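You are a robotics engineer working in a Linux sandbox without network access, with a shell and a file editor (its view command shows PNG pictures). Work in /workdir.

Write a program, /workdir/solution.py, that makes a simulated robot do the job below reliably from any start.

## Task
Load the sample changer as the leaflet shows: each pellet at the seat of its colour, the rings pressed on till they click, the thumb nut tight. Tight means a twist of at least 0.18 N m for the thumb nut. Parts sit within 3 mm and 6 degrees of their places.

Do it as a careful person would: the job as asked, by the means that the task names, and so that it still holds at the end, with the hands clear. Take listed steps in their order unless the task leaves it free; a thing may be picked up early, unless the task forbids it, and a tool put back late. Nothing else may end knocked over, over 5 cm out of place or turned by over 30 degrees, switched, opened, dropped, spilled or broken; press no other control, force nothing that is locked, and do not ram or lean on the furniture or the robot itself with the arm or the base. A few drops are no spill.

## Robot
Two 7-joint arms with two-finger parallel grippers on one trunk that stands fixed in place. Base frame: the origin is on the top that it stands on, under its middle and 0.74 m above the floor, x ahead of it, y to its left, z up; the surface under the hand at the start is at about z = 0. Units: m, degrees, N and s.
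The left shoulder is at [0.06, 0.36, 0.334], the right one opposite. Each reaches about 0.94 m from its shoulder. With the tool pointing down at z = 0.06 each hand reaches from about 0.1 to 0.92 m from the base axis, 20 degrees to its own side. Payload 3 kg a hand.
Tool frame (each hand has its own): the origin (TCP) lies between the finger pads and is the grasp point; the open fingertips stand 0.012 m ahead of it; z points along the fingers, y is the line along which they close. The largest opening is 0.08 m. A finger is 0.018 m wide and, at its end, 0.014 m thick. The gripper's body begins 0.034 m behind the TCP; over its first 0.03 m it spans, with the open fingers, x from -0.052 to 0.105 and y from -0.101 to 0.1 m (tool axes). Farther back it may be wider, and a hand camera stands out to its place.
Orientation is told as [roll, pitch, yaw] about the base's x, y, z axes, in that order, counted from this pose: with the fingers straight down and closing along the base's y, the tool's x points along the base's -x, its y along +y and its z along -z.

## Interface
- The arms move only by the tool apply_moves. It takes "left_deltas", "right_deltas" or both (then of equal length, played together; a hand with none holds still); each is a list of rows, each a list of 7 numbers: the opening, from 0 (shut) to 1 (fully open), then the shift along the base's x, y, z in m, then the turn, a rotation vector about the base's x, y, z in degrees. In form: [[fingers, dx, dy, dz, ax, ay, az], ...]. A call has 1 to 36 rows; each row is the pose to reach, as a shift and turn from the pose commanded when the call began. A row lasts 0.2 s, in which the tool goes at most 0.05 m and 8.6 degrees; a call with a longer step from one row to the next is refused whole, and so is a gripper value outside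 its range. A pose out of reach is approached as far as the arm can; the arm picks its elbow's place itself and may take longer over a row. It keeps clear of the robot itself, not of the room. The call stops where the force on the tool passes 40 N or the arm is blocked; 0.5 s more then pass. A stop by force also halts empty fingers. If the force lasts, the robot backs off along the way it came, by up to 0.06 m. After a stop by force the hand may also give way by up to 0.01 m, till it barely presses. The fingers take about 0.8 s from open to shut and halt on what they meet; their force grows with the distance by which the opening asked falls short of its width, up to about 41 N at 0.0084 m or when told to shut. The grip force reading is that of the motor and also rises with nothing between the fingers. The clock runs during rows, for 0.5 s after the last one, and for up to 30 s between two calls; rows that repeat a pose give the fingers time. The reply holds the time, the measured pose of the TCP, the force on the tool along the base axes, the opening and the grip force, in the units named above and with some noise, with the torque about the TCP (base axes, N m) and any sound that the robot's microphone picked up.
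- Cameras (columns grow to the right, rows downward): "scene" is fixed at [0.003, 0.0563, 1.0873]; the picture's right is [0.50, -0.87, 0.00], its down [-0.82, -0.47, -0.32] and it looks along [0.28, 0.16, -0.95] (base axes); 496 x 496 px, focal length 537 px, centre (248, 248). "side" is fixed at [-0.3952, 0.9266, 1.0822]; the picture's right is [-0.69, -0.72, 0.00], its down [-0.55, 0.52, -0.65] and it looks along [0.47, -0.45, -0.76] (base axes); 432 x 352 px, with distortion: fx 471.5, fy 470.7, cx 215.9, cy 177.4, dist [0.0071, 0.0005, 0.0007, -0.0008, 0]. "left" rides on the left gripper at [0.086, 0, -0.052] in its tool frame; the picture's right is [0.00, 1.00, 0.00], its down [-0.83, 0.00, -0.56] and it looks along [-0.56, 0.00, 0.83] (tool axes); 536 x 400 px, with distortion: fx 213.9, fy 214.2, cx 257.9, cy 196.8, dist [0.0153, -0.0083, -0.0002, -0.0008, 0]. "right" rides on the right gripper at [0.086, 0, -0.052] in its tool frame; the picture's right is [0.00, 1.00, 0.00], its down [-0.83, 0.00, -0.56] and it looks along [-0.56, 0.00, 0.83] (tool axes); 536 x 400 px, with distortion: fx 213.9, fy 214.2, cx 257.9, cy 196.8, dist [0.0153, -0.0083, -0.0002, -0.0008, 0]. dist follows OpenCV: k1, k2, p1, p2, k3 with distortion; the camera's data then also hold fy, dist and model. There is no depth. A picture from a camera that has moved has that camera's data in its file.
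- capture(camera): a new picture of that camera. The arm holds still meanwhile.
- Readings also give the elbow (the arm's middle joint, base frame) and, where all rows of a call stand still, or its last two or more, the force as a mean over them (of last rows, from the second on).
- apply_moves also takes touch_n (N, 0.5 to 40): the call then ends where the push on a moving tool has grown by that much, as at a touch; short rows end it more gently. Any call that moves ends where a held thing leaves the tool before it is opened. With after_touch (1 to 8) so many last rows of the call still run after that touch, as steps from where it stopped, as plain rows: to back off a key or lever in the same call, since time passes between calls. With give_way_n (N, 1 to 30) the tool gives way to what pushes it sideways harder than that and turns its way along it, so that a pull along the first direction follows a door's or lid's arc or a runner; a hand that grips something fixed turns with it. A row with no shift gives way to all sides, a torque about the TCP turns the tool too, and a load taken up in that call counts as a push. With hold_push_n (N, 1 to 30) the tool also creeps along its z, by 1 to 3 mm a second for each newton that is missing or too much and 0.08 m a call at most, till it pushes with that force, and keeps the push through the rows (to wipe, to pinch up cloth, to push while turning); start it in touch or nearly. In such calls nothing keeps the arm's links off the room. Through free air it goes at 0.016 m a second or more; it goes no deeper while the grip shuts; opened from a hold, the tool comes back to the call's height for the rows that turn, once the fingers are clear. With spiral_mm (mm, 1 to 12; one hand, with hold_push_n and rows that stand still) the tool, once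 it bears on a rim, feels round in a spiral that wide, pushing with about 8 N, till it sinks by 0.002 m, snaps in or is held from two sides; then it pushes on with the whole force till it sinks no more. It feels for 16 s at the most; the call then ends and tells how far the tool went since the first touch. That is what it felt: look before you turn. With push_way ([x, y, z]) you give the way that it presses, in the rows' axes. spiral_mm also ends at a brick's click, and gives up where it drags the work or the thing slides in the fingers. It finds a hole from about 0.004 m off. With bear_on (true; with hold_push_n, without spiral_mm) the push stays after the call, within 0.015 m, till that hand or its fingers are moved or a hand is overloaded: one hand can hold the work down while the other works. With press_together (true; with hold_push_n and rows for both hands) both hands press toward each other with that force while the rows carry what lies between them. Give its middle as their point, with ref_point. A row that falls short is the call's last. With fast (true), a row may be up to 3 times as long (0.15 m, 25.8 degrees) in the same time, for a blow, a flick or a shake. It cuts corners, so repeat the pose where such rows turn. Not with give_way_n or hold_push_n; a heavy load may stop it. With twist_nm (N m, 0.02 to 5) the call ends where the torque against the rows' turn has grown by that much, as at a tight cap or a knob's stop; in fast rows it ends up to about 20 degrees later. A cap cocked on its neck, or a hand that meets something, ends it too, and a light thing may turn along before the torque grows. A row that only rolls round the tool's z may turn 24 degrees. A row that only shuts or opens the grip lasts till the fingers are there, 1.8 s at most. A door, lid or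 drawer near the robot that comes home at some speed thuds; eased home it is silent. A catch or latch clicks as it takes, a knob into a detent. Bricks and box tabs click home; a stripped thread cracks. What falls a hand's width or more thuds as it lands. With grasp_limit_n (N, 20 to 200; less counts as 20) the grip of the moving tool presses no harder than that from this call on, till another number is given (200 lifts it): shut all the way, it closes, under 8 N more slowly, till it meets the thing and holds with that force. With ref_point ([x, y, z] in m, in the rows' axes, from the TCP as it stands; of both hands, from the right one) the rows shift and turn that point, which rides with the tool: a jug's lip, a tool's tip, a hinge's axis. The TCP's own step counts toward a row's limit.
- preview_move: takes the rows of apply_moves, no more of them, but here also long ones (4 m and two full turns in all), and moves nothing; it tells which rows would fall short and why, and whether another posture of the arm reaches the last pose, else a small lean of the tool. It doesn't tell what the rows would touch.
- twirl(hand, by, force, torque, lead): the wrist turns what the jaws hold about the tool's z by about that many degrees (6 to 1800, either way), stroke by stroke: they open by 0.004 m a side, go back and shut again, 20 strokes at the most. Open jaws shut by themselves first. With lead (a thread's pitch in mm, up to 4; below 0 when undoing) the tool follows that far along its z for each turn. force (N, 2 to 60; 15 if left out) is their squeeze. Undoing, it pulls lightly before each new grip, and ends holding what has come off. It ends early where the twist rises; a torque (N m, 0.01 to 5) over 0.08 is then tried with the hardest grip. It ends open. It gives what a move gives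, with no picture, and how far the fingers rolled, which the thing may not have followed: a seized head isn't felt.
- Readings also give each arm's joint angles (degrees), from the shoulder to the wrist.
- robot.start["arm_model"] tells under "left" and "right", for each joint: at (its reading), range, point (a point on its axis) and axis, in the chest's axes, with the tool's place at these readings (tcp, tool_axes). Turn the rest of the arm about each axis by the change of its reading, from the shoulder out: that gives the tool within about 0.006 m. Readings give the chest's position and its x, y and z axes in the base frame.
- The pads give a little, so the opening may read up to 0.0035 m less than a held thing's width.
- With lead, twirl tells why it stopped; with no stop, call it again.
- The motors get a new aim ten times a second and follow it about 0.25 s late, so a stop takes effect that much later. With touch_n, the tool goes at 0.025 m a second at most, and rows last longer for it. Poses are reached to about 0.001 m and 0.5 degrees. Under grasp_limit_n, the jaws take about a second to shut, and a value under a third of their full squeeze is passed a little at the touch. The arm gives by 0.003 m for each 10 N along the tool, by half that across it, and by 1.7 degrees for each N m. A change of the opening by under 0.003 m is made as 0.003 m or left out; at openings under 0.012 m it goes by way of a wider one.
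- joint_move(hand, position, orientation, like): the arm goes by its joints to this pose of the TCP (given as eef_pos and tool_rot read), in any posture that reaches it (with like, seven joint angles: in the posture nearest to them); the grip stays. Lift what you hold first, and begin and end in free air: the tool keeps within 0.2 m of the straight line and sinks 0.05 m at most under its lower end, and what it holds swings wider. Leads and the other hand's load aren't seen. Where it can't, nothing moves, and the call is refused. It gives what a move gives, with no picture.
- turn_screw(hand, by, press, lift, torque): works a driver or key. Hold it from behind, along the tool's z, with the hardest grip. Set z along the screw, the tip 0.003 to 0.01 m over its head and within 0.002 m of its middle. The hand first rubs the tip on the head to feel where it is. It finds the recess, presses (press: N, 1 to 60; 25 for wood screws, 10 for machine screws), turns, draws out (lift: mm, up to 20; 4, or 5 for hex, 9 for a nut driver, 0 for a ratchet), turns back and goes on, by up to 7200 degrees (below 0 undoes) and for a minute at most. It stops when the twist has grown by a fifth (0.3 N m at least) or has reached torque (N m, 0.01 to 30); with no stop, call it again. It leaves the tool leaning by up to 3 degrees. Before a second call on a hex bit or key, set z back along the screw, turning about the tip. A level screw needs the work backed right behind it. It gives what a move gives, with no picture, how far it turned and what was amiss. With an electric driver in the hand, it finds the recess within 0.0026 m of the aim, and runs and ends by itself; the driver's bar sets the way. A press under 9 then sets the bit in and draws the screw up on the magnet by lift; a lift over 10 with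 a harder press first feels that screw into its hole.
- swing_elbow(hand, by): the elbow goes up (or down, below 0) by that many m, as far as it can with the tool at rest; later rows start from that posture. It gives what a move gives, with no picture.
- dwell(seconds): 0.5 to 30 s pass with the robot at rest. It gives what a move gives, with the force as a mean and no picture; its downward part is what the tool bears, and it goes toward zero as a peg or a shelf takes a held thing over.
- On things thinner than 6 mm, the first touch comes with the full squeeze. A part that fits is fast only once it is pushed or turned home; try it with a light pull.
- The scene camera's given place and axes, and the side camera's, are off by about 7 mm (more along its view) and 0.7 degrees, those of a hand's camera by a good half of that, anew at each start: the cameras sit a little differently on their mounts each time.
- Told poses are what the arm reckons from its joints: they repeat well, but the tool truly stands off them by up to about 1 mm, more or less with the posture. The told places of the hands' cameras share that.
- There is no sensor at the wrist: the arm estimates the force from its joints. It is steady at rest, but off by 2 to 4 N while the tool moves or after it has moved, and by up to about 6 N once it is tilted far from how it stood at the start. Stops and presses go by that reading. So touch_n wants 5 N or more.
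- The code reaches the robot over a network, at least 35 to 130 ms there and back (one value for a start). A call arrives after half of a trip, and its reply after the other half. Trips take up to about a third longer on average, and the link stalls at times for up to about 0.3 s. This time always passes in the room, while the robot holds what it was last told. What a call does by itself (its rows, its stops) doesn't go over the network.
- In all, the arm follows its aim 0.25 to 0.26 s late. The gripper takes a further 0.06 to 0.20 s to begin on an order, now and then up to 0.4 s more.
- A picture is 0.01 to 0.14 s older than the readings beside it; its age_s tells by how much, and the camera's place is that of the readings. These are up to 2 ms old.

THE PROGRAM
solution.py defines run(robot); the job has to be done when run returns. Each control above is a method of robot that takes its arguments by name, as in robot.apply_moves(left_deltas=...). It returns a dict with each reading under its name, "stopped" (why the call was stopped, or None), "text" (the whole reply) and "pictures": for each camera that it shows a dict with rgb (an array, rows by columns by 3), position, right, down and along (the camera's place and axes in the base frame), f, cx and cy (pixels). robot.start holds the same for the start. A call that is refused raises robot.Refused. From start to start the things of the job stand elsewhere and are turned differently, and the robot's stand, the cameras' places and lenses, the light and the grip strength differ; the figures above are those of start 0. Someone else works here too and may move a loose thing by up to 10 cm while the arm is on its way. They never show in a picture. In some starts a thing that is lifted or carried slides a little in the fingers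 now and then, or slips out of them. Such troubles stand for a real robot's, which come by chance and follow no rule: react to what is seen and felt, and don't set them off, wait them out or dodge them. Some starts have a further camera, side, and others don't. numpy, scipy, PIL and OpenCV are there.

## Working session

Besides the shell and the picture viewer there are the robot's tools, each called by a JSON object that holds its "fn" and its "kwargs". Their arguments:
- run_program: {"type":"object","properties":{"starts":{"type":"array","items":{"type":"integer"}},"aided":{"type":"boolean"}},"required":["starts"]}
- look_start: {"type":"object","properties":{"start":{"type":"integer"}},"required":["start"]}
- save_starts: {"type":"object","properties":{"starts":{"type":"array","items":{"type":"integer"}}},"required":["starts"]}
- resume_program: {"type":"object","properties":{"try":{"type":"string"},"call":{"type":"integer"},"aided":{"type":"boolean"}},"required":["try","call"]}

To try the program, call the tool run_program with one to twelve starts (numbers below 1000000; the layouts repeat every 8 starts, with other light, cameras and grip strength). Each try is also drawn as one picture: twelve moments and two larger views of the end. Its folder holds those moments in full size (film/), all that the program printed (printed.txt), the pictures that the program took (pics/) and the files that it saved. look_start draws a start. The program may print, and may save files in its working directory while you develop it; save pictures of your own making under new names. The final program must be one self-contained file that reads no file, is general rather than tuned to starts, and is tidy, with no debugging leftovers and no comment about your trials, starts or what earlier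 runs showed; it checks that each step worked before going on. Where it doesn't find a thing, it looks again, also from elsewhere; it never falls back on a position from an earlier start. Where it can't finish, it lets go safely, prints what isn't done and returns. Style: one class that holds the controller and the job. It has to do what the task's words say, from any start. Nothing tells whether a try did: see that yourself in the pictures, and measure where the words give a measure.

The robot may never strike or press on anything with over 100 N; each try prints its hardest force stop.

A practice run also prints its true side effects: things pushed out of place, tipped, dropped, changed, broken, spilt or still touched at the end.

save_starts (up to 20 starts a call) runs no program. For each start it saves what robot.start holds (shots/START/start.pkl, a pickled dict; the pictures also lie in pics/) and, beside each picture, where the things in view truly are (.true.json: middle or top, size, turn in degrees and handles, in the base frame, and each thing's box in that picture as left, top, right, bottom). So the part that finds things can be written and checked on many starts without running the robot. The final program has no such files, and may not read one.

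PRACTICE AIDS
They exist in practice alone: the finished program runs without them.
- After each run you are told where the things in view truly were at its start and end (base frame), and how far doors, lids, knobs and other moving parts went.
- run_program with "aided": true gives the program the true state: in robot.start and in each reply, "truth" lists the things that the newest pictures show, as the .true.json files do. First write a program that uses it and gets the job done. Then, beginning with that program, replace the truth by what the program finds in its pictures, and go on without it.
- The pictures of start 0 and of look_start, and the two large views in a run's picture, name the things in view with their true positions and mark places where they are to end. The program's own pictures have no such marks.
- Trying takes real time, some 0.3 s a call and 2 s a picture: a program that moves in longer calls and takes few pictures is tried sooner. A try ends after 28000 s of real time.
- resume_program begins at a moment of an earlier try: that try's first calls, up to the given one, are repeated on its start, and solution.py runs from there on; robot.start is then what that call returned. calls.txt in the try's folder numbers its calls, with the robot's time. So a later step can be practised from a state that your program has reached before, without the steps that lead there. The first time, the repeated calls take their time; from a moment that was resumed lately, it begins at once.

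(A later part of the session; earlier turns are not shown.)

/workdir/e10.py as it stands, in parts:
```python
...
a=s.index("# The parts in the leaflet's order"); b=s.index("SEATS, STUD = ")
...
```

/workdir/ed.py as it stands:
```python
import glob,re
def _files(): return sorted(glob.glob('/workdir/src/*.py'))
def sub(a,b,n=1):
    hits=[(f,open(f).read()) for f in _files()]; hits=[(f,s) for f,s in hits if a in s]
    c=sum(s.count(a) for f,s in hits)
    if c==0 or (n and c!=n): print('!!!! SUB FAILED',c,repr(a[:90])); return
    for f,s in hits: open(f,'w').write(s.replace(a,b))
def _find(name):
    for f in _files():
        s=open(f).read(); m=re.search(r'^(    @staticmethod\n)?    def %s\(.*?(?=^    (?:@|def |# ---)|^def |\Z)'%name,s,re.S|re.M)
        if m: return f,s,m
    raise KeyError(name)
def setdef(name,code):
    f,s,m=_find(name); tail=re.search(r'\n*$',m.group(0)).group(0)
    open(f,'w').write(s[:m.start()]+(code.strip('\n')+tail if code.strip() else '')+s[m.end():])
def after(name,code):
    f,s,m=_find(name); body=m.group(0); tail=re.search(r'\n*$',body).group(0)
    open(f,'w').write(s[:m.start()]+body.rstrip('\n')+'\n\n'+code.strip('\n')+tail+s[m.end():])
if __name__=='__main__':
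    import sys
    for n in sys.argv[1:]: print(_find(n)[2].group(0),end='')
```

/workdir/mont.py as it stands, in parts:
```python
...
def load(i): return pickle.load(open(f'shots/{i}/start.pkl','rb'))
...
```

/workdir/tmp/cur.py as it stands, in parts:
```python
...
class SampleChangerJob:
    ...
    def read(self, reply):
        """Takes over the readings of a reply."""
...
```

{"fn": "run_program", "kwargs": {"starts": [1000,1001,1002,1003,1004,1005,1006,1007,1008,1009,1011,1014]}}

```text
start 1000: the program ran to its end; ended at 1450 s after 707 calls; force stops 0; side effects: none; picture: runs/040_start1000/film.png
truly, at the start (base frame, m): sample changer middle [0.237, 0.25, 0.046], turned -103.0 degrees; sample cup middle [0.214, 0.411, 0.01], turned -94.0 degrees; blue pellet middle [0.404, 0.387, 0.012], turned -91.0 degrees; sample cup middle [0.136, 0.476, 0.01], turned -80.0 degrees; red pellet middle [0.397, 0.558, 0.012], turned -91.0 degrees; sample cup middle [0.295, 0.576, 0.01], turned -92.0 degrees; green pellet middle [0.395, 0.33, 0.012], turned -91.0 degrees; sample cup middle [0.336, 0.642, 0.01], turned -117.0 degrees; yellow pellet middle [0.405, 0.501, 0.012], turned -91.0 degrees; sample cup middle [0.243, 0.707, 0.01], turned -108.0 degrees; purple pellet middle [0.396, 0.444, 0.012], turned -91.0 degrees; white spacer middle [0.416, 0.149, 0.017], turned -103.0 degrees; dust cover middle [0.425, -0.055, 0.009], turned -74.0 degrees; snap ring middle [0.088, 0.202, 0.008], turned 167.0 degrees; snap ring middle [0.26, -0.012, 0.008], turned -179.0 degrees; snap ring middle [0.085, 0.046, 0.008], turned 169.0 degrees
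truly, at the end (base frame, m): sample changer middle [0.237, 0.25, 0.046], turned -103.0 degrees; sample cup middle [0.205, 0.197, 0.04], turned -152.0 degrees; blue pellet middle [0.178, 0.264, 0.052], turned -20.0 degrees; sample cup middle [0.178, 0.264, 0.04], turned -143.0 degrees; red pellet middle [0.206, 0.198, 0.052], turned -39.0 degrees; sample cup middle [0.232, 0.311, 0.04], turned -97.0 degrees; green pellet middle [0.277, 0.204, 0.052], turned -64.0 degrees; sample cup middle [0.294, 0.274, 0.04], turned -4.0 degrees; yellow pellet middle [0.293, 0.274, 0.052], turned -146.0 degrees; sample cup middle [0.277, 0.204, 0.04], turned 46.0 degrees; purple pellet middle [0.233, 0.312, 0.052], turned 151.0 degrees; white spacer middle [0.237, 0.25, 0.047], turned -36.0 degrees; dust cover middle [0.237, 0.25, 0.073], turned -32.0 degrees; snap ring middle [0.232, 0.311, 0.052], turned -130.0 degrees; snap ring middle [0.205, 0.197, 0.052], turned -170.0 degrees; snap ring middle [0.178, 0.264, 0.052], turned 65.0 degrees
Setback: what was taken for a cup is another part.
Setback: the cup isn't where it was seen.
Setback: the cup isn't where it was seen.
Setback: the cup slipped out of the fingers.
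Setback: the ring slipped out of the fingers.
The sample changer is loaded and the thumb nut is tight.

start 1001: the program ran to its end; ended at 1208 s after 606 calls; force stops 1, the hardest at 40 N; side effects: none; picture: runs/040_start1001/film.png
truly, at the start (base frame, m): sample changer middle [0.3, -0.263, 0.046], turned -59.0 degrees; sample cup middle [0.135, -0.211, 0.01], turned -50.0 degrees; blue pellet middle [0.262, 0.008, 0.012], turned -43.0 degrees; sample cup middle [0.136, -0.039, 0.01], turned -31.0 degrees; red pellet middle [0.131, 0.118, 0.012], turned -43.0 degrees; sample cup middle [0.076, -0.122, 0.01], turned -68.0 degrees; green pellet middle [0.298, -0.037, 0.012], turned -43.0 degrees; sample cup middle [0.024, -0.193, 0.01], turned -48.0 degrees; yellow pellet middle [0.178, 0.085, 0.012], turned -43.0 degrees; sample cup middle [-0.055, -0.071, 0.01], turned -56.0 degrees; purple pellet middle [0.214, 0.04, 0.012], turned -43.0 degrees; white spacer middle [0.457, -0.324, 0.017], turned -50.0 degrees; dust cover middle [0.601, -0.368, 0.009], turned -36.0 degrees; snap ring middle [0.332, -0.446, 0.008], turned -132.0 degrees; snap ring middle [0.433, -0.453, 0.008], turned -155.0 degrees; snap ring middle [0.467, -0.554, 0.008], turned -157.0 degrees
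truly, at the end (base frame, m): sample changer middle [0.3, -0.263, 0.046], turned -59.0 degrees; sample cup middle [0.254, -0.224, 0.04], turned -31.0 degrees; blue pellet middle [0.247, -0.294, 0.052], turned 152.0 degrees; sample cup middle [0.314, -0.323, 0.04], turned 113.0 degrees; red pellet middle [0.314, -0.323, 0.052], turned -125.0 degrees; sample cup middle [0.247, -0.295, 0.04], turned -31.0 degrees; green pellet middle [0.361, -0.269, 0.052], turned -39.0 degrees; sample cup middle [0.324, -0.207, 0.04], turned -37.0 degrees; yellow pellet middle [0.323, -0.208, 0.052], turned -175.0 degrees; sample cup middle [0.361, -0.269, 0.04], turned 121.0 degrees; purple pellet middle [0.254, -0.224, 0.052], turned -50.0 degrees; white spacer middle [0.3, -0.264, 0.047], turned -59.0 degrees; dust cover middle [0.3, -0.263, 0.073], turned -159.0 degrees; snap ring middle [0.247, -0.295, 0.052], turned 116.0 degrees; snap ring middle [0.254, -0.224, 0.052], turned 136.0 degrees; snap ring middle [0.314, -0.323, 0.052], turned 100.0 degrees
The sample changer is loaded and the thumb nut is tight.

start 1002: the program ran to its end; ended at 1125 s after 588 calls; force stops 0; side effects: none; picture: runs/040_start1002/film.png
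truly, at the start (base frame, m): sample changer middle [0.345, 0.223, 0.046], turned -144.0 degrees; sample cup middle [0.279, 0.385, 0.01], turned -133.0 degrees; blue pellet middle [0.555, 0.409, 0.012], turned -142.0 degrees; sample cup middle [0.351, 0.442, 0.01], turned -100.0 degrees; red pellet middle [0.685, 0.52, 0.012], turned -142.0 degrees; sample cup middle [0.458, 0.541, 0.01], turned -124.0 degrees; green pellet middle [0.505, 0.38, 0.012], turned -142.0 degrees; sample cup middle [0.469, 0.46, 0.01], turned -114.0 degrees; yellow pellet middle [0.645, 0.479, 0.012], turned -142.0 degrees; sample cup middle [0.548, 0.665, 0.01], turned -141.0 degrees; purple pellet middle [0.595, 0.45, 0.012], turned -142.0 degrees; white spacer middle [0.283, 0.095, 0.017], turned -148.0 degrees; dust cover middle [0.176, -0.028, 0.009], turned -135.0 degrees; snap ring middle [0.148, 0.212, 0.008], turned 163.0 degrees; snap ring middle [0.228, 0.133, 0.008], turned 149.0 degrees; snap ring middle [0.096, 0.124, 0.008], turned 114.0 degrees
truly, at the end (base frame, m): sample changer middle [0.345, 0.223, 0.046], turned -144.0 degrees; sample cup middle [0.309, 0.272, 0.04], turned -145.0 degrees; blue pellet middle [0.309, 0.273, 0.052], turned -12.0 degrees; sample cup middle [0.403, 0.205, 0.04], turned -138.0 degrees; red pellet middle [0.287, 0.205, 0.052], turned -22.0 degrees; sample cup middle [0.287, 0.204, 0.04], turned -165.0 degrees; green pellet middle [0.345, 0.163, 0.052], turned -177.0 degrees; sample cup middle [0.345, 0.163, 0.04], turned -47.0 degrees; yellow pellet middle [0.402, 0.205, 0.052], turned 171.0 degrees; sample cup middle [0.381, 0.272, 0.04], turned 100.0 degrees; purple pellet middle [0.381, 0.272, 0.052], turned -85.0 degrees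; white spacer middle [0.345, 0.224, 0.047], turned -148.0 degrees; dust cover middle [0.345, 0.224, 0.073], turned -142.0 degrees; snap ring middle [0.381, 0.272, 0.052], turned 132.0 degrees; snap ring middle [0.287, 0.204, 0.052], turned 133.0 degrees; snap ring middle [0.309, 0.272, 0.052], turned 84.0 degrees
The sample changer is loaded and the thumb nut is tight.

start 1003: the program ran to its end; ended at 1251 s after 646 calls; force stops 0; side effects: none; picture: runs/040_start1003/film.png
truly, at the start (base frame, m): sample changer middle [0.348, 0.215, 0.046], turned -120.0 degrees; sample cup middle [0.28, 0.397, 0.01], turned -170.0 degrees; blue pellet middle [0.537, 0.409, 0.012], turned -142.0 degrees; sample cup middle [0.368, 0.418, 0.01], turned -110.0 degrees; red pellet middle [0.667, 0.52, 0.012], turned -142.0 degrees; sample cup middle [0.427, 0.513, 0.01], turned -105.0 degrees; green pellet middle [0.487, 0.38, 0.012], turned -142.0 degrees; sample cup middle [0.479, 0.578, 0.01], turned -146.0 degrees; yellow pellet middle [0.627, 0.478, 0.012], turned -142.0 degrees; sample cup middle [0.557, 0.664, 0.01], turned -112.0 degrees; purple pellet middle [0.577, 0.45, 0.012], turned -142.0 degrees; white spacer middle [0.301, 0.054, 0.017], turned -119.0 degrees; dust cover middle [0.244, -0.068, 0.009], turned -134.0 degrees; snap ring middle [0.202, 0.324, 0.008], turned 155.0 degrees; snap ring middle [0.186, 0.132, 0.008], turned 100.0 degrees; snap ring middle [0.008, 0.15, 0.008], turned 147.0 degrees
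truly, at the end (base frame, m): sample changer middle [0.348, 0.215, 0.046], turned -120.0 degrees; sample cup middle [0.295, 0.245, 0.04], turned 158.0 degrees; blue pellet middle [0.295, 0.245, 0.052], turned 22.0 degrees; sample cup middle [0.373, 0.159, 0.04], turned -164.0 degrees; red pellet middle [0.303, 0.175, 0.052], turned -96.0 degrees; sample cup middle [0.408, 0.221, 0.04], turned -163.0 degrees; green pellet middle [0.372, 0.16, 0.052], turned -177.0 degrees; sample cup middle [0.36, 0.275, 0.04], turned -65.0 degrees; yellow pellet middle [0.409, 0.221, 0.052], turned 160.0 degrees; sample cup middle [0.302, 0.175, 0.04], turned -125.0 degrees; purple pellet middle [0.361, 0.274, 0.052], turned -142.0 degrees; white spacer middle [0.348, 0.216, 0.047], turned -116.0 degrees; dust cover middle [0.348, 0.216, 0.073], turned -130.0 degrees; snap ring middle [0.295, 0.245, 0.052], turned -145.0 degrees; snap ring middle [0.36, 0.275, 0.052], turned 89.0 degrees; snap ring middle [0.408, 0.221, 0.052], turned 56.0 degrees
Setback: the cup slipped out of the fingers.
Setback: the cover slipped out of the fingers.
The sample changer is loaded and the thumb nut is tight.

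start 1004: the program ran to its end; ended at 1225 s after 636 calls; force stops 0; side effects: none; picture: runs/040_start1004/film.png
truly, at the start (base frame, m): sample changer middle [0.348, 0.238, 0.046], turned -139.0 degrees; sample cup middle [0.324, 0.447, 0.01], turned -103.0 degrees; blue pellet middle [0.55, 0.386, 0.012], turned -129.0 degrees; sample cup middle [0.435, 0.411, 0.01], turned -136.0 degrees; red pellet middle [0.652, 0.523, 0.012], turned -129.0 degrees; sample cup middle [0.418, 0.55, 0.01], turned -113.0 degrees; green pellet middle [0.508, 0.346, 0.012], turned -129.0 degrees; sample cup middle [0.5, 0.589, 0.01], turned -120.0 degrees; yellow pellet middle [0.622, 0.474, 0.012], turned -129.0 degrees; sample cup middle [0.604, 0.604, 0.01], turned -123.0 degrees; purple pellet middle [0.58, 0.435, 0.012], turned -129.0 degrees; white spacer middle [0.264, 0.087, 0.017], turned -128.0 degrees; dust cover middle [0.18, -0.031, 0.009], turned -138.0 degrees; snap ring middle [0.134, 0.221, 0.008], turned 154.0 degrees; snap ring middle [0.228, 0.156, 0.008], turned 127.0 degrees; snap ring middle [0.042, 0.201, 0.008], turned 149.0 degrees
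truly, at the end (base frame, m): sample changer middle [0.348, 0.239, 0.046], turned -139.0 degrees; sample cup middle [0.292, 0.215, 0.04], turned -147.0 degrees; blue pellet middle [0.308, 0.284, 0.052], turned 61.0 degrees; sample cup middle [0.353, 0.178, 0.04], turned 168.0 degrees; red pellet middle [0.292, 0.215, 0.052], turned -22.0 degrees; sample cup middle [0.308, 0.285, 0.04], turned 33.0 degrees; green pellet middle [0.353, 0.178, 0.052], turned -81.0 degrees; sample cup middle [0.38, 0.29, 0.04], turned -123.0 degrees; yellow pellet middle [0.407, 0.225, 0.052], turned -161.0 degrees; sample cup middle [0.407, 0.225, 0.04], turned -177.0 degrees; purple pellet middle [0.38, 0.29, 0.052], turned -93.0 degrees; dust cover middle [0.348, 0.239, 0.073], turned -143.0 degrees; snap ring middle [0.407, 0.225, 0.052], turned 77.0 degrees; snap ring middle [0.292, 0.215, 0.052], turned 123.0 degrees; snap ring middle [0.308, 0.285, 0.052], turned 166.0 degrees; snap ring middle [0.38, 0.29, 0.052], turned 140.0 degrees
Setback: the pellet slipped out of the fingers.
Setback: the nut isn't where it was seen.
The sample changer is loaded and the thumb nut is tight.

start 1005: the program ran to its end; ended at 1151 s after 570 calls; force stops 0; side effects: none; picture: runs/040_start1005/film.png
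truly, at the start (base frame, m): sample changer middle [0.335, -0.251, 0.046], turned -47.0 degrees; sample cup middle [0.149, -0.243, 0.01], turned -61.0 degrees; blue pellet middle [0.206, 0.034, 0.012], turned -27.0 degrees; sample cup middle [0.099, -0.168, 0.01], turned -22.0 degrees; red pellet middle [0.05, 0.105, 0.012], turned -27.0 degrees; sample cup middle [0.088, -0.058, 0.01], turned -13.0 degrees; green pellet middle [0.254, 0.001, 0.012], turned -27.0 degrees; sample cup middle [-0.014, -0.136, 0.01], turned -18.0 degrees; yellow pellet middle [0.105, 0.086, 0.012], turned -27.0 degrees; sample cup middle [-0.072, -0.08, 0.01], turned -75.0 degrees; purple pellet middle [0.152, 0.053, 0.012], turned -27.0 degrees; white spacer middle [0.524, -0.278, 0.017], turned -67.0 degrees; dust cover middle [0.61, -0.383, 0.009], turned -43.0 degrees; snap ring middle [0.463, -0.342, 0.008], turned -148.0 degrees; snap ring middle [0.323, -0.455, 0.008], turned -109.0 degrees; snap ring middle [0.426, -0.489, 0.008], turned -123.0 degrees
truly, at the end (base frame, m): sample changer middle [0.38, -0.186, 0.046], turned -48.0 degrees; sample cup middle [0.394, -0.126, 0.04], turned -10.0 degrees; blue pellet middle [0.335, -0.227, 0.052], turned -26.0 degrees; sample cup middle [0.328, -0.156, 0.04], turned 21.0 degrees; red pellet middle [0.404, -0.241, 0.052], turned 88.0 degrees; sample cup middle [0.335, -0.227, 0.04], turned -3.0 degrees; green pellet middle [0.441, -0.18, 0.052], turned -19.0 degrees; sample cup middle [0.441, -0.18, 0.04], turned 153.0 degrees; yellow pellet middle [0.394, -0.126, 0.052], turned 85.0 degrees; sample cup middle [0.404, -0.242, 0.04], turned 94.0 degrees; purple pellet middle [0.328, -0.156, 0.052], turned -16.0 degrees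; white spacer middle [0.38, -0.186, 0.047], turned -48.0 degrees; dust cover middle [0.381, -0.186, 0.073], turned -11.0 degrees; snap ring middle [0.394, -0.126, 0.052], turned -102.0 degrees; snap ring middle [0.335, -0.227, 0.052], turned -56.0 degrees; snap ring middle [0.441, -0.18, 0.052], turned -66.0 degrees
The sample changer is loaded and the thumb nut is tight.

start 1006: the program ran to its end; ended at 3089 s after 1633 calls; force stops 0; side effects: none; picture: runs/040_start1006/film.png
truly, at the start (base frame, m): sample changer middle [0.296, 0.249, 0.046], turned -131.0 degrees; sample cup middle [0.464, 0.345, 0.01], turned -169.0 degrees; blue pellet middle [0.533, 0.243, 0.012], turned -135.0 degrees; sample cup middle [0.388, 0.384, 0.01], turned -155.0 degrees; red pellet middle [0.647, 0.37, 0.012], turned -135.0 degrees; sample cup middle [0.315, 0.51, 0.01], turned -135.0 degrees; green pellet middle [0.487, 0.208, 0.012], turned -135.0 degrees; sample cup middle [0.409, 0.556, 0.01], turned -150.0 degrees; yellow pellet middle [0.613, 0.324, 0.012], turned -135.0 degrees; sample cup middle [0.503, 0.668, 0.01], turned -112.0 degrees; purple pellet middle [0.567, 0.289, 0.012], turned -135.0 degrees; white spacer middle [0.214, 0.13, 0.017], turned -130.0 degrees; dust cover middle [0.238, -0.098, 0.009], turned -111.0 degrees; snap ring middle [0.182, 0.334, 0.008], turned 119.0 degrees; snap ring middle [0.113, 0.196, 0.008], turned 161.0 degrees; snap ring middle [0.123, 0.099, 0.008], turned 165.0 degrees
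truly, at the end (base frame, m): sample changer middle [0.302, 0.245, 0.046], turned -122.0 degrees; sample cup middle [0.316, 0.304, 0.04], turned -14.0 degrees; blue pellet middle [0.251, 0.277, 0.052], turned -92.0 degrees; sample cup middle [0.256, 0.206, 0.04], turned -170.0 degrees; red pellet middle [0.256, 0.207, 0.052], turned -106.0 degrees; sample cup middle [0.251, 0.277, 0.04], turned 123.0 degrees; green pellet middle [0.325, 0.189, 0.052], turned -131.0 degrees; sample cup middle [0.324, 0.189, 0.04], turned -146.0 degrees; yellow pellet middle [0.362, 0.25, 0.052], turned -108.0 degrees; sample cup middle [0.362, 0.25, 0.04], turned -120.0 degrees; purple pellet middle [0.316, 0.304, 0.052], turned 110.0 degrees; white spacer middle [0.302, 0.245, 0.047], turned -134.0 degrees; dust cover middle [0.238, -0.098, 0.009], turned -111.0 degrees; snap ring middle [0.324, 0.189, 0.052], turned 144.0 degrees; snap ring middle [0.256, 0.206, 0.052], turned 135.0 degrees; snap ring middle [0.316, 0.304, 0.052], turned -178.0 degrees
Setback: the spacer doesn't show in its place.
Setback: the lost spacer isn't to be seen.
Setback: no spacer is to be seen standing on the table.
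Setback: the lost spacer isn't to be seen.
Setback: no spacer is to be seen standing on the table.
Setback: the lost spacer isn't to be seen.
Setback: no spacer is to be seen standing on the table.
Setback: the lost spacer isn't to be seen.
Setback: no spacer is to be seen standing on the table.
Setback: the lost spacer isn't to be seen.
Setback: no spacer is to be seen standing on the table.
Setback: the lost spacer isn't to be seen.
Setback: no spacer is to be seen standing on the table.
Giving up. Not done: 1 x spacer, 1 x cover, 1 x nut, tightening the nut.

start 1007: the program ran to its end; ended at 1163 s after 574 calls; force stops 0; side effects: none; picture: runs/040_start1007/film.png
truly, at the start (base frame, m): sample changer middle [0.348, 0.199, 0.046], turned -141.0 degrees; sample cup middle [0.255, 0.374, 0.01], turned -160.0 degrees; blue pellet middle [0.513, 0.342, 0.012], turned -151.0 degrees; sample cup middle [0.41, 0.447, 0.01], turned -167.0 degrees; red pellet middle [0.658, 0.433, 0.012], turned -151.0 degrees; sample cup middle [0.362, 0.541, 0.01], turned -122.0 degrees; green pellet middle [0.46, 0.321, 0.012], turned -151.0 degrees; sample cup middle [0.531, 0.533, 0.01], turned -110.0 degrees; yellow pellet middle [0.613, 0.398, 0.012], turned -151.0 degrees; sample cup middle [0.598, 0.591, 0.01], turned -100.0 degrees; purple pellet middle [0.559, 0.377, 0.012], turned -151.0 degrees; white spacer middle [0.218, 0.14, 0.017], turned -150.0 degrees; dust cover middle [0.268, -0.038, 0.009], turned -135.0 degrees; snap ring middle [0.148, 0.251, 0.008], turned 173.0 degrees; snap ring middle [0.16, 0.105, 0.008], turned 113.0 degrees; snap ring middle [0.128, 0.007, 0.008], turned 143.0 degrees
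truly, at the end (base frame, m): sample changer middle [0.348, 0.199, 0.046], turned -141.0 degrees; sample cup middle [0.311, 0.247, 0.04], turned -164.0 degrees; blue pellet middle [0.311, 0.248, 0.052], turned -44.0 degrees; sample cup middle [0.407, 0.183, 0.04], turned 153.0 degrees; red pellet middle [0.292, 0.177, 0.052], turned -76.0 degrees; sample cup middle [0.351, 0.138, 0.04], turned 156.0 degrees; green pellet middle [0.351, 0.138, 0.052], turned 58.0 degrees; sample cup middle [0.382, 0.251, 0.04], turned -144.0 degrees; yellow pellet middle [0.407, 0.184, 0.052], turned 177.0 degrees; sample cup middle [0.291, 0.178, 0.04], turned -24.0 degrees; purple pellet middle [0.381, 0.25, 0.052], turned -128.0 degrees; white spacer middle [0.348, 0.2, 0.047], turned -155.0 degrees; dust cover middle [0.348, 0.2, 0.073], turned -131.0 degrees; snap ring middle [0.407, 0.183, 0.052], turned 153.0 degrees; snap ring middle [0.311, 0.247, 0.052], turned 106.0 degrees; snap ring middle [0.382, 0.251, 0.052], turned 54.0 degrees
Setback: the cup slipped out of the fingers.
The sample changer is loaded and the thumb nut is tight.

start 1008: the program ran to its end; ended at 1341 s after 657 calls; force stops 0; side effects: none; picture: runs/040_start1008/film.png
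truly, at the start (base frame, m): sample changer middle [0.237, 0.25, 0.046], turned -103.0 degrees; sample cup middle [0.214, 0.411, 0.01], turned -94.0 degrees; blue pellet middle [0.404, 0.387, 0.012], turned -91.0 degrees; sample cup middle [0.136, 0.476, 0.01], turned -80.0 degrees; red pellet middle [0.397, 0.558, 0.012], turned -91.0 degrees; sample cup middle [0.295, 0.576, 0.01], turned -92.0 degrees; green pellet middle [0.395, 0.33, 0.012], turned -91.0 degrees; sample cup middle [0.336, 0.642, 0.01], turned -117.0 degrees; yellow pellet middle [0.405, 0.501, 0.012], turned -91.0 degrees; sample cup middle [0.243, 0.707, 0.01], turned -108.0 degrees; purple pellet middle [0.396, 0.444, 0.012], turned -91.0 degrees; white spacer middle [0.416, 0.149, 0.017], turned -103.0 degrees; dust cover middle [0.425, -0.055, 0.009], turned -74.0 degrees; snap ring middle [0.088, 0.202, 0.008], turned 167.0 degrees; snap ring middle [0.26, -0.012, 0.008], turned -179.0 degrees; snap ring middle [0.085, 0.046, 0.008], turned 169.0 degrees
truly, at the end (base frame, m): sample changer middle [0.237, 0.25, 0.046], turned -103.0 degrees; sample cup middle [0.205, 0.198, 0.04], turned -154.0 degrees; blue pellet middle [0.178, 0.263, 0.052], turned 20.0 degrees; sample cup middle [0.178, 0.264, 0.04], turned 97.0 degrees; red pellet middle [0.205, 0.197, 0.052], turned -54.0 degrees; sample cup middle [0.277, 0.203, 0.04], turned 170.0 degrees; green pellet middle [0.277, 0.203, 0.052], turned -52.0 degrees; sample cup middle [0.232, 0.31, 0.04], turned -134.0 degrees; yellow pellet middle [0.293, 0.273, 0.052], turned -66.0 degrees; sample cup middle [0.294, 0.273, 0.04], turned 90.0 degrees; purple pellet middle [0.232, 0.31, 0.052], turned 143.0 degrees; white spacer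 middle [0.237, 0.25, 0.047], turned -24.0 degrees; dust cover middle [0.237, 0.25, 0.073], turned -32.0 degrees; snap ring middle [0.178, 0.264, 0.052], turned -122.0 degrees; snap ring middle [0.294, 0.273, 0.052], turned 180.0 degrees; snap ring middle [0.232, 0.31, 0.052], turned -159.0 degrees
Setback: the cup didn't go home.
Setback: the cup slipped out of the fingers.
Setback: the cup slipped out of the fingers.
The sample changer is loaded and the thumb nut is tight.

start 1009: the program ran to its end; ended at 1217 s after 610 calls; force stops 0; side effects: none; picture: runs/040_start1009/film.png
truly, at the start (base frame, m): sample changer middle [0.3, -0.263, 0.046], turned -59.0 degrees; sample cup middle [0.135, -0.211, 0.01], turned -50.0 degrees; blue pellet middle [0.262, 0.008, 0.012], turned -43.0 degrees; sample cup middle [0.136, -0.039, 0.01], turned -31.0 degrees; red pellet middle [0.131, 0.118, 0.012], turned -43.0 degrees; sample cup middle [0.076, -0.122, 0.01], turned -68.0 degrees; green pellet middle [0.298, -0.037, 0.012], turned -43.0 degrees; sample cup middle [0.024, -0.193, 0.01], turned -48.0 degrees; yellow pellet middle [0.178, 0.085, 0.012], turned -43.0 degrees; sample cup middle [-0.055, -0.071, 0.01], turned -56.0 degrees; purple pellet middle [0.214, 0.04, 0.012], turned -43.0 degrees; white spacer middle [0.457, -0.324, 0.017], turned -50.0 degrees; dust cover middle [0.601, -0.368, 0.009], turned -36.0 degrees; snap ring middle [0.332, -0.446, 0.008], turned -132.0 degrees; snap ring middle [0.433, -0.453, 0.008], turned -155.0 degrees; snap ring middle [0.467, -0.554, 0.008], turned -157.0 degrees
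truly, at the end (base frame, m): sample changer middle [0.3, -0.263, 0.046], turned -59.0 degrees; sample cup middle [0.313, -0.323, 0.04], turned -19.0 degrees; blue pellet middle [0.248, -0.294, 0.052], turned -159.0 degrees; sample cup middle [0.254, -0.222, 0.04], turned 8.0 degrees; red pellet middle [0.313, -0.323, 0.052], turned -125.0 degrees; sample cup middle [0.324, -0.208, 0.04], turned -12.0 degrees; green pellet middle [0.359, -0.269, 0.052], turned -47.0 degrees; sample cup middle [0.248, -0.295, 0.04], turned -118.0 degrees; yellow pellet middle [0.324, -0.207, 0.052], turned 172.0 degrees; purple pellet middle [0.254, -0.222, 0.052], turned -51.0 degrees; white spacer middle [0.3, -0.264, 0.047], turned -60.0 degrees; dust cover middle [0.3, -0.263, 0.073], turned -33.0 degrees; snap ring middle [0.313, -0.323, 0.052], turned -97.0 degrees; snap ring middle [0.254, -0.222, 0.052], turned 104.0 degrees; snap ring middle [0.36, -0.269, 0.052], turned -95.0 degrees; snap ring middle [0.324, -0.208, 0.052], turned -121.0 degrees
Setback: the fingers didn't get round the ring.
Setback: the ring isn't where it was seen.
The sample changer is loaded and the thumb nut is tight.

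start 1011: the program ran to its end; ended at 1342 s after 685 calls; force stops 0; side effects: none; picture: runs/040_start1011/film.png
truly, at the start (base frame, m): sample changer middle [0.348, 0.215, 0.046], turned -120.0 degrees; sample cup middle [0.28, 0.397, 0.01], turned -170.0 degrees; blue pellet middle [0.537, 0.409, 0.012], turned -142.0 degrees; sample cup middle [0.368, 0.418, 0.01], turned -110.0 degrees; red pellet middle [0.667, 0.52, 0.012], turned -142.0 degrees; sample cup middle [0.427, 0.513, 0.01], turned -105.0 degrees; green pellet middle [0.487, 0.38, 0.012], turned -142.0 degrees; sample cup middle [0.479, 0.578, 0.01], turned -146.0 degrees; yellow pellet middle [0.627, 0.478, 0.012], turned -142.0 degrees; sample cup middle [0.557, 0.664, 0.01], turned -112.0 degrees; purple pellet middle [0.577, 0.45, 0.012], turned -142.0 degrees; white spacer middle [0.301, 0.054, 0.017], turned -119.0 degrees; dust cover middle [0.244, -0.068, 0.009], turned -134.0 degrees; snap ring middle [0.202, 0.324, 0.008], turned 155.0 degrees; snap ring middle [0.186, 0.132, 0.008], turned 100.0 degrees; snap ring middle [0.008, 0.15, 0.008], turned 147.0 degrees
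truly, at the end (base frame, m): sample changer middle [0.348, 0.215, 0.046], turned -119.0 degrees; sample cup middle [0.295, 0.244, 0.04], turned -8.0 degrees; blue pellet middle [0.294, 0.245, 0.052], turned -14.0 degrees; sample cup middle [0.303, 0.174, 0.04], turned -172.0 degrees; red pellet middle [0.303, 0.173, 0.052], turned -146.0 degrees; sample cup middle [0.408, 0.222, 0.04], turned -154.0 degrees; green pellet middle [0.373, 0.16, 0.052], turned -175.0 degrees; sample cup middle [0.373, 0.16, 0.04], turned 144.0 degrees; yellow pellet middle [0.408, 0.222, 0.052], turned -175.0 degrees; sample cup middle [0.359, 0.275, 0.04], turned -104.0 degrees; purple pellet middle [0.359, 0.275, 0.052], turned -146.0 degrees; white spacer middle [0.348, 0.215, 0.047], turned -67.0 degrees; dust cover middle [0.348, 0.216, 0.073], turned -92.0 degrees; snap ring middle [0.295, 0.244, 0.052], turned -147.0 degrees; snap ring middle [0.303, 0.174, 0.052], turned 103.0 degrees; snap ring middle [0.373, 0.16, 0.052], turned 11.0 degrees
Setback: the cup slipped out of the fingers.
Setback: the cup slipped out of the fingers.
Setback: the right arm finds no free way.
Setback: the cup didn't go home.
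The sample changer is loaded and the thumb nut is tight.

start 1014: the program ran to its end; ended at 1209 s after 639 calls; force stops 0; side effects: none; picture: runs/040_start1014/film.png
truly, at the start (base frame, m): sample changer middle [0.296, 0.249, 0.046], turned -131.0 degrees; sample cup middle [0.464, 0.345, 0.01], turned -169.0 degrees; blue pellet middle [0.533, 0.243, 0.012], turned -135.0 degrees; sample cup middle [0.388, 0.384, 0.01], turned -155.0 degrees; red pellet middle [0.647, 0.37, 0.012], turned -135.0 degrees; sample cup middle [0.315, 0.51, 0.01], turned -135.0 degrees; green pellet middle [0.487, 0.208, 0.012], turned -135.0 degrees; sample cup middle [0.409, 0.556, 0.01], turned -150.0 degrees; yellow pellet middle [0.613, 0.324, 0.012], turned -135.0 degrees; sample cup middle [0.503, 0.668, 0.01], turned -112.0 degrees; purple pellet middle [0.567, 0.289, 0.012], turned -135.0 degrees; white spacer middle [0.214, 0.13, 0.017], turned -130.0 degrees; dust cover middle [0.238, -0.098, 0.009], turned -111.0 degrees; snap ring middle [0.182, 0.334, 0.008], turned 119.0 degrees; snap ring middle [0.113, 0.196, 0.008], turned 161.0 degrees; snap ring middle [0.123, 0.099, 0.008], turned 165.0 degrees
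truly, at the end (base frame, m): sample changer middle [0.302, 0.245, 0.046], turned -123.0 degrees; sample cup middle [0.362, 0.249, 0.04], turned -179.0 degrees; blue pellet middle [0.251, 0.277, 0.052], turned -90.0 degrees; sample cup middle [0.324, 0.189, 0.04], turned 172.0 degrees; red pellet middle [0.255, 0.206, 0.052], turned -90.0 degrees; sample cup middle [0.318, 0.303, 0.04], turned -169.0 degrees; green pellet middle [0.324, 0.189, 0.052], turned -114.0 degrees; sample cup middle [0.251, 0.277, 0.04], turned 178.0 degrees; yellow pellet middle [0.362, 0.248, 0.052], turned -83.0 degrees; sample cup middle [0.255, 0.206, 0.04], turned -145.0 degrees; purple pellet middle [0.318, 0.303, 0.052], turned 56.0 degrees; white spacer middle [0.302, 0.245, 0.047], turned -135.0 degrees; dust cover middle [0.302, 0.245, 0.073], turned -99.0 degrees; snap ring middle [0.251, 0.277, 0.052], turned -163.0 degrees; snap ring middle [0.324, 0.189, 0.052], turned 138.0 degrees; snap ring middle [0.255, 0.206, 0.052], turned 149.0 degrees
The sample changer is loaded and the thumb nut is tight.
```

```bash
cd /workdir; head -5 runs/040_start1006/calls.txt; ls runs/040_start1006/pics | wc -l; cat runs/040_start1005/printed.txt; grep -c . runs/040_start1005/calls.txt; python - <<'EOF'
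import json,glob,os,numpy as np
fs=sorted(glob.glob('runs/040_start1006/pics/*.json'),key=lambda f:int(os.path.basename(f).split('_')[0]))
print(json.load(open(fs[10])).keys())
for f in fs:
    n=int(os.path.basename(f).split('_')[0]); d=json.load(open(f))
    if 560<n<680: print(os.path.basename(f),np.round(d['position'],3))
EOF
python ed.py fit_part part_outline fit
```

```text
1 1.4 s apply_moves
2 2.6 s apply_moves
3 5.4 s joint_move
4 6.5 s dwell
5 6.6 s capture
658
The sample changer is loaded and the thumb nut is tight.
569
dict_keys(['position', 'right', 'down', 'along', 'f', 'cx', 'cy', 'fy', 'dist', 'model', 'age_s'])
563_left.json [ 0.447 -0.224  0.372]
570_left.json [0.716 0.219 0.316]
574_left.json [0.553 0.44  0.447]
578_left.json [0.4   0.045 0.411]
585_right.json [ 0.325 -0.236  0.37 ]
590_left.json [-0.192  0.206  0.354]
600_right.json [-0.064  0.088  0.154]
605_right.json [-0.041  0.074  0.106]
616_right.json [0.225 0.321 0.195]
625_right.json [0.224 0.32  0.195]
630_right.json [0.126 0.132 0.139]
634_right.json [0.127 0.133 0.084]
645_right.json [0.215 0.254 0.205]
654_right.json [0.216 0.254 0.206]
658_right.json [0.282 0.184 0.242]
662_right.json [0.381 0.262 0.242]
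667_right.json [0.365 0.302 0.242]
671_right.json [0.281 0.184 0.197]
675_right.json [0.254 0.258 0.197]
    def fit_part(self, views, kind, foot, spread=(0.002, 0.002, 0.0007)):
        """The middle of an upright part's foot by its edges, and the share of its outline that fits."""
        foot, support, _ = self.fit(views, lambda view, foot: self.part_outline(kind, view.pos - foot),
                                    lambda view, foot, points: self.project(view, foot + points),
                                    foot, spread, (3, 2, 1.5))
        return foot, support

    def part_outline(self, kind, eye, density=1):
        """The edges of a part that show from an eye, both counted from the middle of its foot."""
        shape = SHAPES[kind]
        distance = np.hypot(eye[0], eye[1]) + 1e-9
        points, directions = [], []
        for radius, z, side in shape.rims if eye[2] > shape.height / 2 else shape.under:
            rim, along = self.circle(radius, z, density * (20 + int(radius * 1500)))
            facing = (rim[:, :2] @ eye[:2] - radius ** 2) / radius
            shows = (side * facing > 0) | (side == 0)
            points.append(rim[shows])
            directions.append(along[shows])
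        if distance > 1.5 * shape.radius:
            heights = np.arange(0.002, shape.wall - 0.001, 0.003 / density)
            for side in (1, -1):
                angle = np.arctan2(eye[1], eye[0]) + side * np.arccos(shape.radius / distance)
                points.append(np.outer(heights, UP) + shape.radius * np.array([np.cos(angle), np.sin(angle), 0]))
                directions.append(np.tile(UP, (len(heights), 1)))
        return np.vstack(points), np.vstack(directions)

    def fit(self, views, outline, image_of, guess, spread, reaches, rising=False):
        """Fits a model's parameters to the edges in some views.

        outline(view, parameters) gives the model's edge points and their directions in its own frame,
        image_of(view, parameters, points) their pixels; spread is how far each parameter may be off.
        Returns the parameters, the share of the unhidden outline that lies on edges, and their errors.
        """
        guess, spread = np.array(guess, float), np.array(spread, float)
        best = guess
        for reach in reaches:
            matches, seen = [], 0
            for view in views:
                points, directions = outline(view, best)
                pixels = image_of(view, best, points)
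                along = image_of(view, best, points + 1e-3 * directions) - pixels
                normals = along[:, ::-1] * [-1, 1] / (np.linalg.norm(along, axis=1)[:, None] + 1e-9)
                found, weights = self.nearest_edges(view, pixels, normals, reach, rising)
                seen += (self.sample(view.clear, pixels) > 0.99).sum()
                use = weights > 0
                matches.append((view, points[use], found[use], normals[use], weights[use]))
            weights = np.concatenate([match[4] for match in matches])

            def misses(parameters):
                return np.concatenate([((image_of(view, parameters, points) - found) * normals).sum(1)
                                       for view, points, found, normals, _ in matches])

            scale = max(0.35, reach / 4)
            for _ in range(4):
                miss = misses(best)
                slopes = np.stack([(misses(best + step) - miss) * 1e3 for step in np.diag(spread) * 1e-3], 1)
                trust = weights / (1 + (miss / scale) ** 2) / (9 * scale ** 2)
                normal = slopes.T @ (slopes * trust[:, None]) + np.eye(len(best))
                best = best - spread * np.linalg.solve(normal, slopes.T @ (trust * miss) + (best - guess) / spread)
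        support = (weights * (abs(misses(best)) < 0.8)).sum() / max(seen, 20)
        return best, support, spread * np.sqrt(np.diag(np.linalg.inv(normal)))
```

```bash
cd /workdir && rm -f tmp/a.png; cat > t46.py <<'EOF'
import json,cv2,numpy as np,sys
ims=[]
run=sys.argv[1]; P=np.array([float(x) for x in sys.argv[2].split(',')]); h=int(sys.argv[3]); s=int(sys.argv[4])
import glob
for n in sys.argv[5:]:
    f=glob.glob(f'runs/{run}/pics/{int(n):03d}_*.json')[0]; d=json.load(open(f)); im=cv2.imread(f[:-4]+'png')
    v=P-np.array(d['position']); z=v@d['along']; c=int(d['cx']+d['f']*(v@d['right'])/z); r=int(d['cy']+d['f']*(v@d['down'])/z)
    im=np.pad(im,((h,h),(h,h),(0,0)))[r:r+2*h,c:c+2*h]; im=cv2.resize(im,None,fx=s,fy=s,interpolation=cv2.INTER_CUBIC); cv2.putText(im,n,(5,20),0,.7,(0,255,255),2); ims.append(im)
while len(ims)%3: ims.append(ims[0]*0)
cv2.imwrite('tmp/a.png',np.vstack([np.hstack(ims[i:i+3]) for i in range(0,len(ims),3)]))
EOF
python t46.py 040_start1006 0.302,0.245,0.05 55 4 645 654 658 662 667 671; sed -n 505,545p runs/040_start1006/calls.txt | tr '\n' ' '
```

```text
505 812.3 s joint_move 506 814.1 s joint_move 507 815.8 s joint_move 508 817.4 s joint_move 509 819.2 s joint_move 510 820.2 s dwell 511 820.3 s capture 512 823.3 s joint_move 513 825.1 s joint_move 514 827.0 s joint_move 515 828.8 s joint_move 516 830.7 s joint_move 517 831.8 s dwell 518 831.9 s capture 519 835.1 s joint_move 520 837.2 s joint_move 521 838.3 s dwell 522 838.4 s capture 523 842.4 s joint_move 524 845.3 s joint_move 525 846.4 s dwell 526 846.4 s capture 527 851.0 s joint_move 528 852.9 s joint_move 529 854.6 s joint_move 530 855.7 s joint_move 531 856.8 s dwell 532 856.9 s capture 533 861.4 s joint_move 534 864.7 s joint_move 535 866.2 s joint_move 536 867.3 s dwell 537 867.4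 s capture 538 874.8 s apply_moves 539 876.8 s joint_move 540 881.2 s joint_move 541 883.0 s joint_move 542 884.9 s joint_move 543 887.5 s joint_move 544 889.2 s joint_move 545 890.9 s joint_move 
```

View /workdir/tmp/a.png

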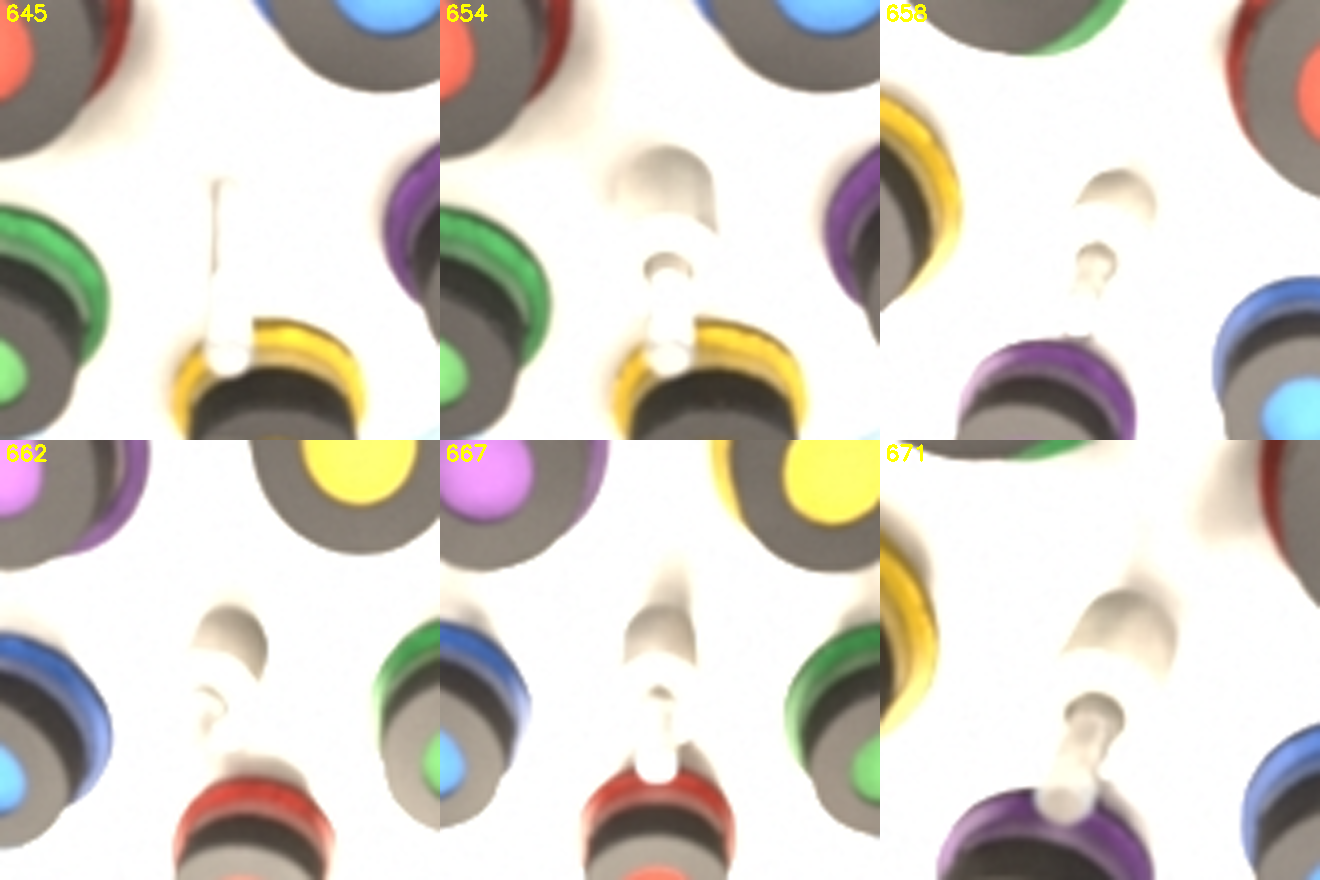

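```bash
cd /workdir && python ed.py make_view edge_field nearest_edges measure_grip white_balance; cat > t47.py <<'EOF'
import re,glob,numpy as np,collections
R=collections.defaultdict(list)
for f in sorted(glob.glob('runs/03[689]*/log.txt')):
    L=open(f).read().split('\n')
    for i,l in enumerate(L):
        m=re.match(r' = inspect \((view\d+), (\w+)\)',l)
        if m:
            s=[];j=i-1
            while L[j].startswith(' = fit_part'): s.append(float(re.search(r'\], ([0-9.e-]+)\)',L[j])[1])); j-=1
            if s: R[m[2]].append((max(s),f[5:-8],m[1]))
        m=re.match(r' = measure_grip \((view\d+), \{kind=(\w+).*\], ([0-9.e-]+)\)',l)
        if m: R['grip '+m[2]].append((float(m[3]),f[5:-8],m[1]))
for k,v in sorted(R.items()):
    v.sort(); print(k,len(v),'med %.2f'%v[len(v)//2][0],[(round(a,2),b[4:],c[4:]) for a,b,c in v[:4]])
EOF
python t47.py
```

```text
    def make_view(self, name, picture):
        """A picture with its camera's pose, its edges and the pixels that the robot doesn't hide."""
        if name not in self.gains:
            self.gains[name] = self.white_balance(picture["rgb"])
        image = picture["rgb"].astype(np.float32) * self.gains[name]
        view = Bag(name=name, image=image, smooth=cv2.GaussianBlur(image, (0, 0), 0.7),
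                   pos=np.array(picture["position"]), rot=self.camera_axes(picture),
                   focal=np.array([picture["f"], picture.get("fy", picture["f"])]),
                   centre=np.array([picture["cx"], picture["cy"]]) - 0.5,
                   dist=np.array(picture.get("dist", np.zeros(5))))
        if name in HANDS:
            arm = self.arms[name]
            view.tool_pos, view.tool_rot = arm.pos.copy(), view.rot @ arm.mount_rot.T
            self.pose_camera(view, arm.calibration)
        view.flow = self.edge_field(view.smooth)
        view.clear = self.unhidden(view, *self.robot_balls(name))
        for arm in self.arms.values():
            if arm.held:
                load = self.load_balls(arm.held, sheet=False)
                view.clear *= self.unhidden(view, arm.pos + load[:, :3] @ arm.rot.T, load[:, 3])
        return view

    @staticmethod
    def edge_field(image, floor=EDGE_FLOOR):
        """Per pixel a complex number: twice the gradient's angle, and a length that tends to 1 on edges."""
        root = np.sqrt(image.clip(0) + 6)
        grad = cv2.Sobel(root, -1, 1, 0, scale=1 / 8) + 1j * cv2.Sobel(root, -1, 0, 1, scale=1 / 8)
        field = (grad ** 2).sum(2)
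        return (field / (abs(field) + floor ** 2)).astype(np.complex64)

    def nearest_edges(self, view, pixels, normals, reach, rising=False):
        """The strongest edge within reach of each pixel along its normal, and its contrast.

        With rising, only steps from a deep colour to a pale one count.
        """
        offsets = np.arange(-reach - 1.5, reach + 1.6, 0.5)
        profile = self.sample(view.smooth, pixels[:, None] + normals[:, None] * offsets[:, None])
        if rising:
            profile = profile.min(2)
            steps = profile[:, 4:] - profile[:, :-4]
        else:
            steps = np.linalg.norm(profile[:, 4:] - profile[:, :-4], axis=2) / np.sqrt(3)
        offsets, rows = offsets[2:-2], np.arange(len(pixels))
        peaks = (steps[:, 1:-1] >= steps[:, 2:]) & (steps[:, 1:-1] > steps[:, :-2])
        best = 1 + (peaks * steps[:, 1:-1] * np.exp(-0.7 * (offsets[1:-1] / reach) ** 2)).argmax(1)
        before, peak, after = steps[rows, best - 1], steps[rows, best], steps[rows, best + 1]
        shift = offsets[best] + 0.25 * ((before - after) / np.minimum(before - 2 * peak + after, -1e-6)).clip(-1, 1)
        found = pixels + normals * shift[:, None]
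        floor = 3 + 0.04 * profile.reshape(len(pixels), -1).mean(1)
        contrast = np.where(peaks[rows, best - 1] & (self.sample(view.clear, found) > 0.99), peak, 0)
        return found, (contrast / floor - 1).clip(0, 1)

    def measure_grip(self, view, held):
        """How a part sits between the fingers, and the share of its outline that fits.

        A slide along the part's axis is the likely change; any other has to fit clearly better.
        """
        view = self.close_up(view)
        level = view.tool_rot @ TOOL_DOWN

        def outline(_, grip):
            eye = ((view.pos - view.tool_pos) @ level - grip[:3]) @ self.turn("y", grip[3])
            return self.part_outline(held.kind, eye)

        def image_of(_, grip, points):
            return self.project(view, view.tool_pos + self.held_points(grip, points) @ level.T)

        def best_of(grips, spread):
            placed = self.held_points(grips, points) @ level.T
            ahead = self.held_points(grips, points + directions) @ level.T
            scores = self.agreement(view, view.tool_pos + placed, ahead - placed)
            scores -= np.linalg.norm((grips - held.grip) * [12, 0, 12, 0.4], axis=1)
            grip, support, _ = self.fit([view], outline, image_of, grips[scores.argmax()], spread, (2, 1.5))
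            return grip, support

        points, directions = outline(view, held.grip)
        down = np.r_[self.turn("y", held.grip[3]) @ -UP, 0]
        slid = best_of(held.grip + np.outer(np.arange(0, 0.009, 0.0005), down), (0.0003, 0.0007, 0.0003, 0.003))
        turned = best_of(np.array([[*(self.turn("y", lean) @ held.grip[:3] + [x, 0, z]), held.grip[3] + lean]
                                   for lean in np.radians([0, -4, 4, -8, 8, -12, 12, -17, 17, -23, 23])
                                   for x, z, _ in self.grid((0, 0), 0.009, 0.001, 0).reshape(-1, 3)]),
                         (0.001, 0.0007, 0.001, 0.03))
        return turned if turned[1] > slid[1] + 0.22 else slid
    @staticmethod
    def white_balance(rgb):
        """Channel gains that make grey things grey, from the two commonest tints: grey and the blue top."""
        logs = np.log(cv2.GaussianBlur(rgb.astype(np.float32), (0, 0), 1.5).reshape(-1, 3) + 4)
        tint = logs[:, 2] - logs[:, 0]
        casts = np.arange(-0.3, 0.3, 0.005)
        sample = tint[::7, None]
        grey = np.exp(-((sample - casts) / 0.04) ** 2).mean(0)
        blue = np.exp(-((sample - casts - TABLE_TINT) / 0.06) ** 2).mean(0)
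        cast = casts[np.argmax(np.log(grey + 0.004) + np.log(blue + 0.004) - ((casts + 0.04) / 0.2) ** 2)]
        neutral = np.median(logs[abs(tint - cast) < 0.05] - logs[abs(tint - cast) < 0.05, 1:2], axis=0)
        return np.exp(neutral.mean() - neutral).astype(np.float32)

cover 30 med 0.63 [(0.43, 'start304', '1175'), (0.48, 'start323', '591'), (0.49, 'start305', '515'), (0.52, 'start200', '505')]
cup 159 med 0.62 [(0.4, 'start207', '145'), (0.45, 'start304', '125'), (0.46, 'start310', '143'), (0.5, 'start202', '86')]
grip cover 32 med 0.59 [(0.35, 'start323', '545'), (0.43, 'start316', '471'), (0.46, 'start203', '491'), (0.48, 'start204', '480')]
grip cup 158 med 0.64 [(0.3, 'start301', '182'), (0.36, 'start301', '235'), (0.41, 'start205', '161'), (0.45, 'start321', '207')]
grip nut 39 med 0.88 [(0.51, 'start316', '502'), (0.63, 'start323', '608'), (0.64, 'start204', '511'), (0.75, 'start320', '660')]
grip pellet 151 med 0.97 [(0.67, 'start206', '206'), (0.73, 'start323', '283'), (0.77, 'start206', '283'), (0.79, 'start302', '296')]
grip ring 156 med 0.75 [(0.43, 'start200', '451'), (0.51, 'start306', '335'), (0.56, 'start204', '356'), (0.58, 'start319', '380')]
grip spacer 30 med 0.80 [(0.61, 'start202', '472'), (0.63, 'start323', '520'), (0.64, 'start206', '510'), (0.69, 'start307', '481')]
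nut 90 med 0.65 [(0.37, 'start320', '692'), (0.37, 'start321', '601'), (0.38, 'start301', '605'), (0.4, 'start309', '588')]
pellet 152 med 0.62 [(0.44, 'start320', '359'), (0.47, 'start204', '281'), (0.49, 'start205', '216'), (0.51, 'start205', '262')]
ring 150 med 0.81 [(0.55, 'start312', '475'), (0.59, 'start207', '422'), (0.62, 'start313', '400'), (0.63, 'start313', '476')]
spacer 30 med 0.67 [(0.55, 'start318', '554'), (0.57, 'start204', '464'), (0.58, 'start304', '1152'), (0.59, 'start316', '455')]
```

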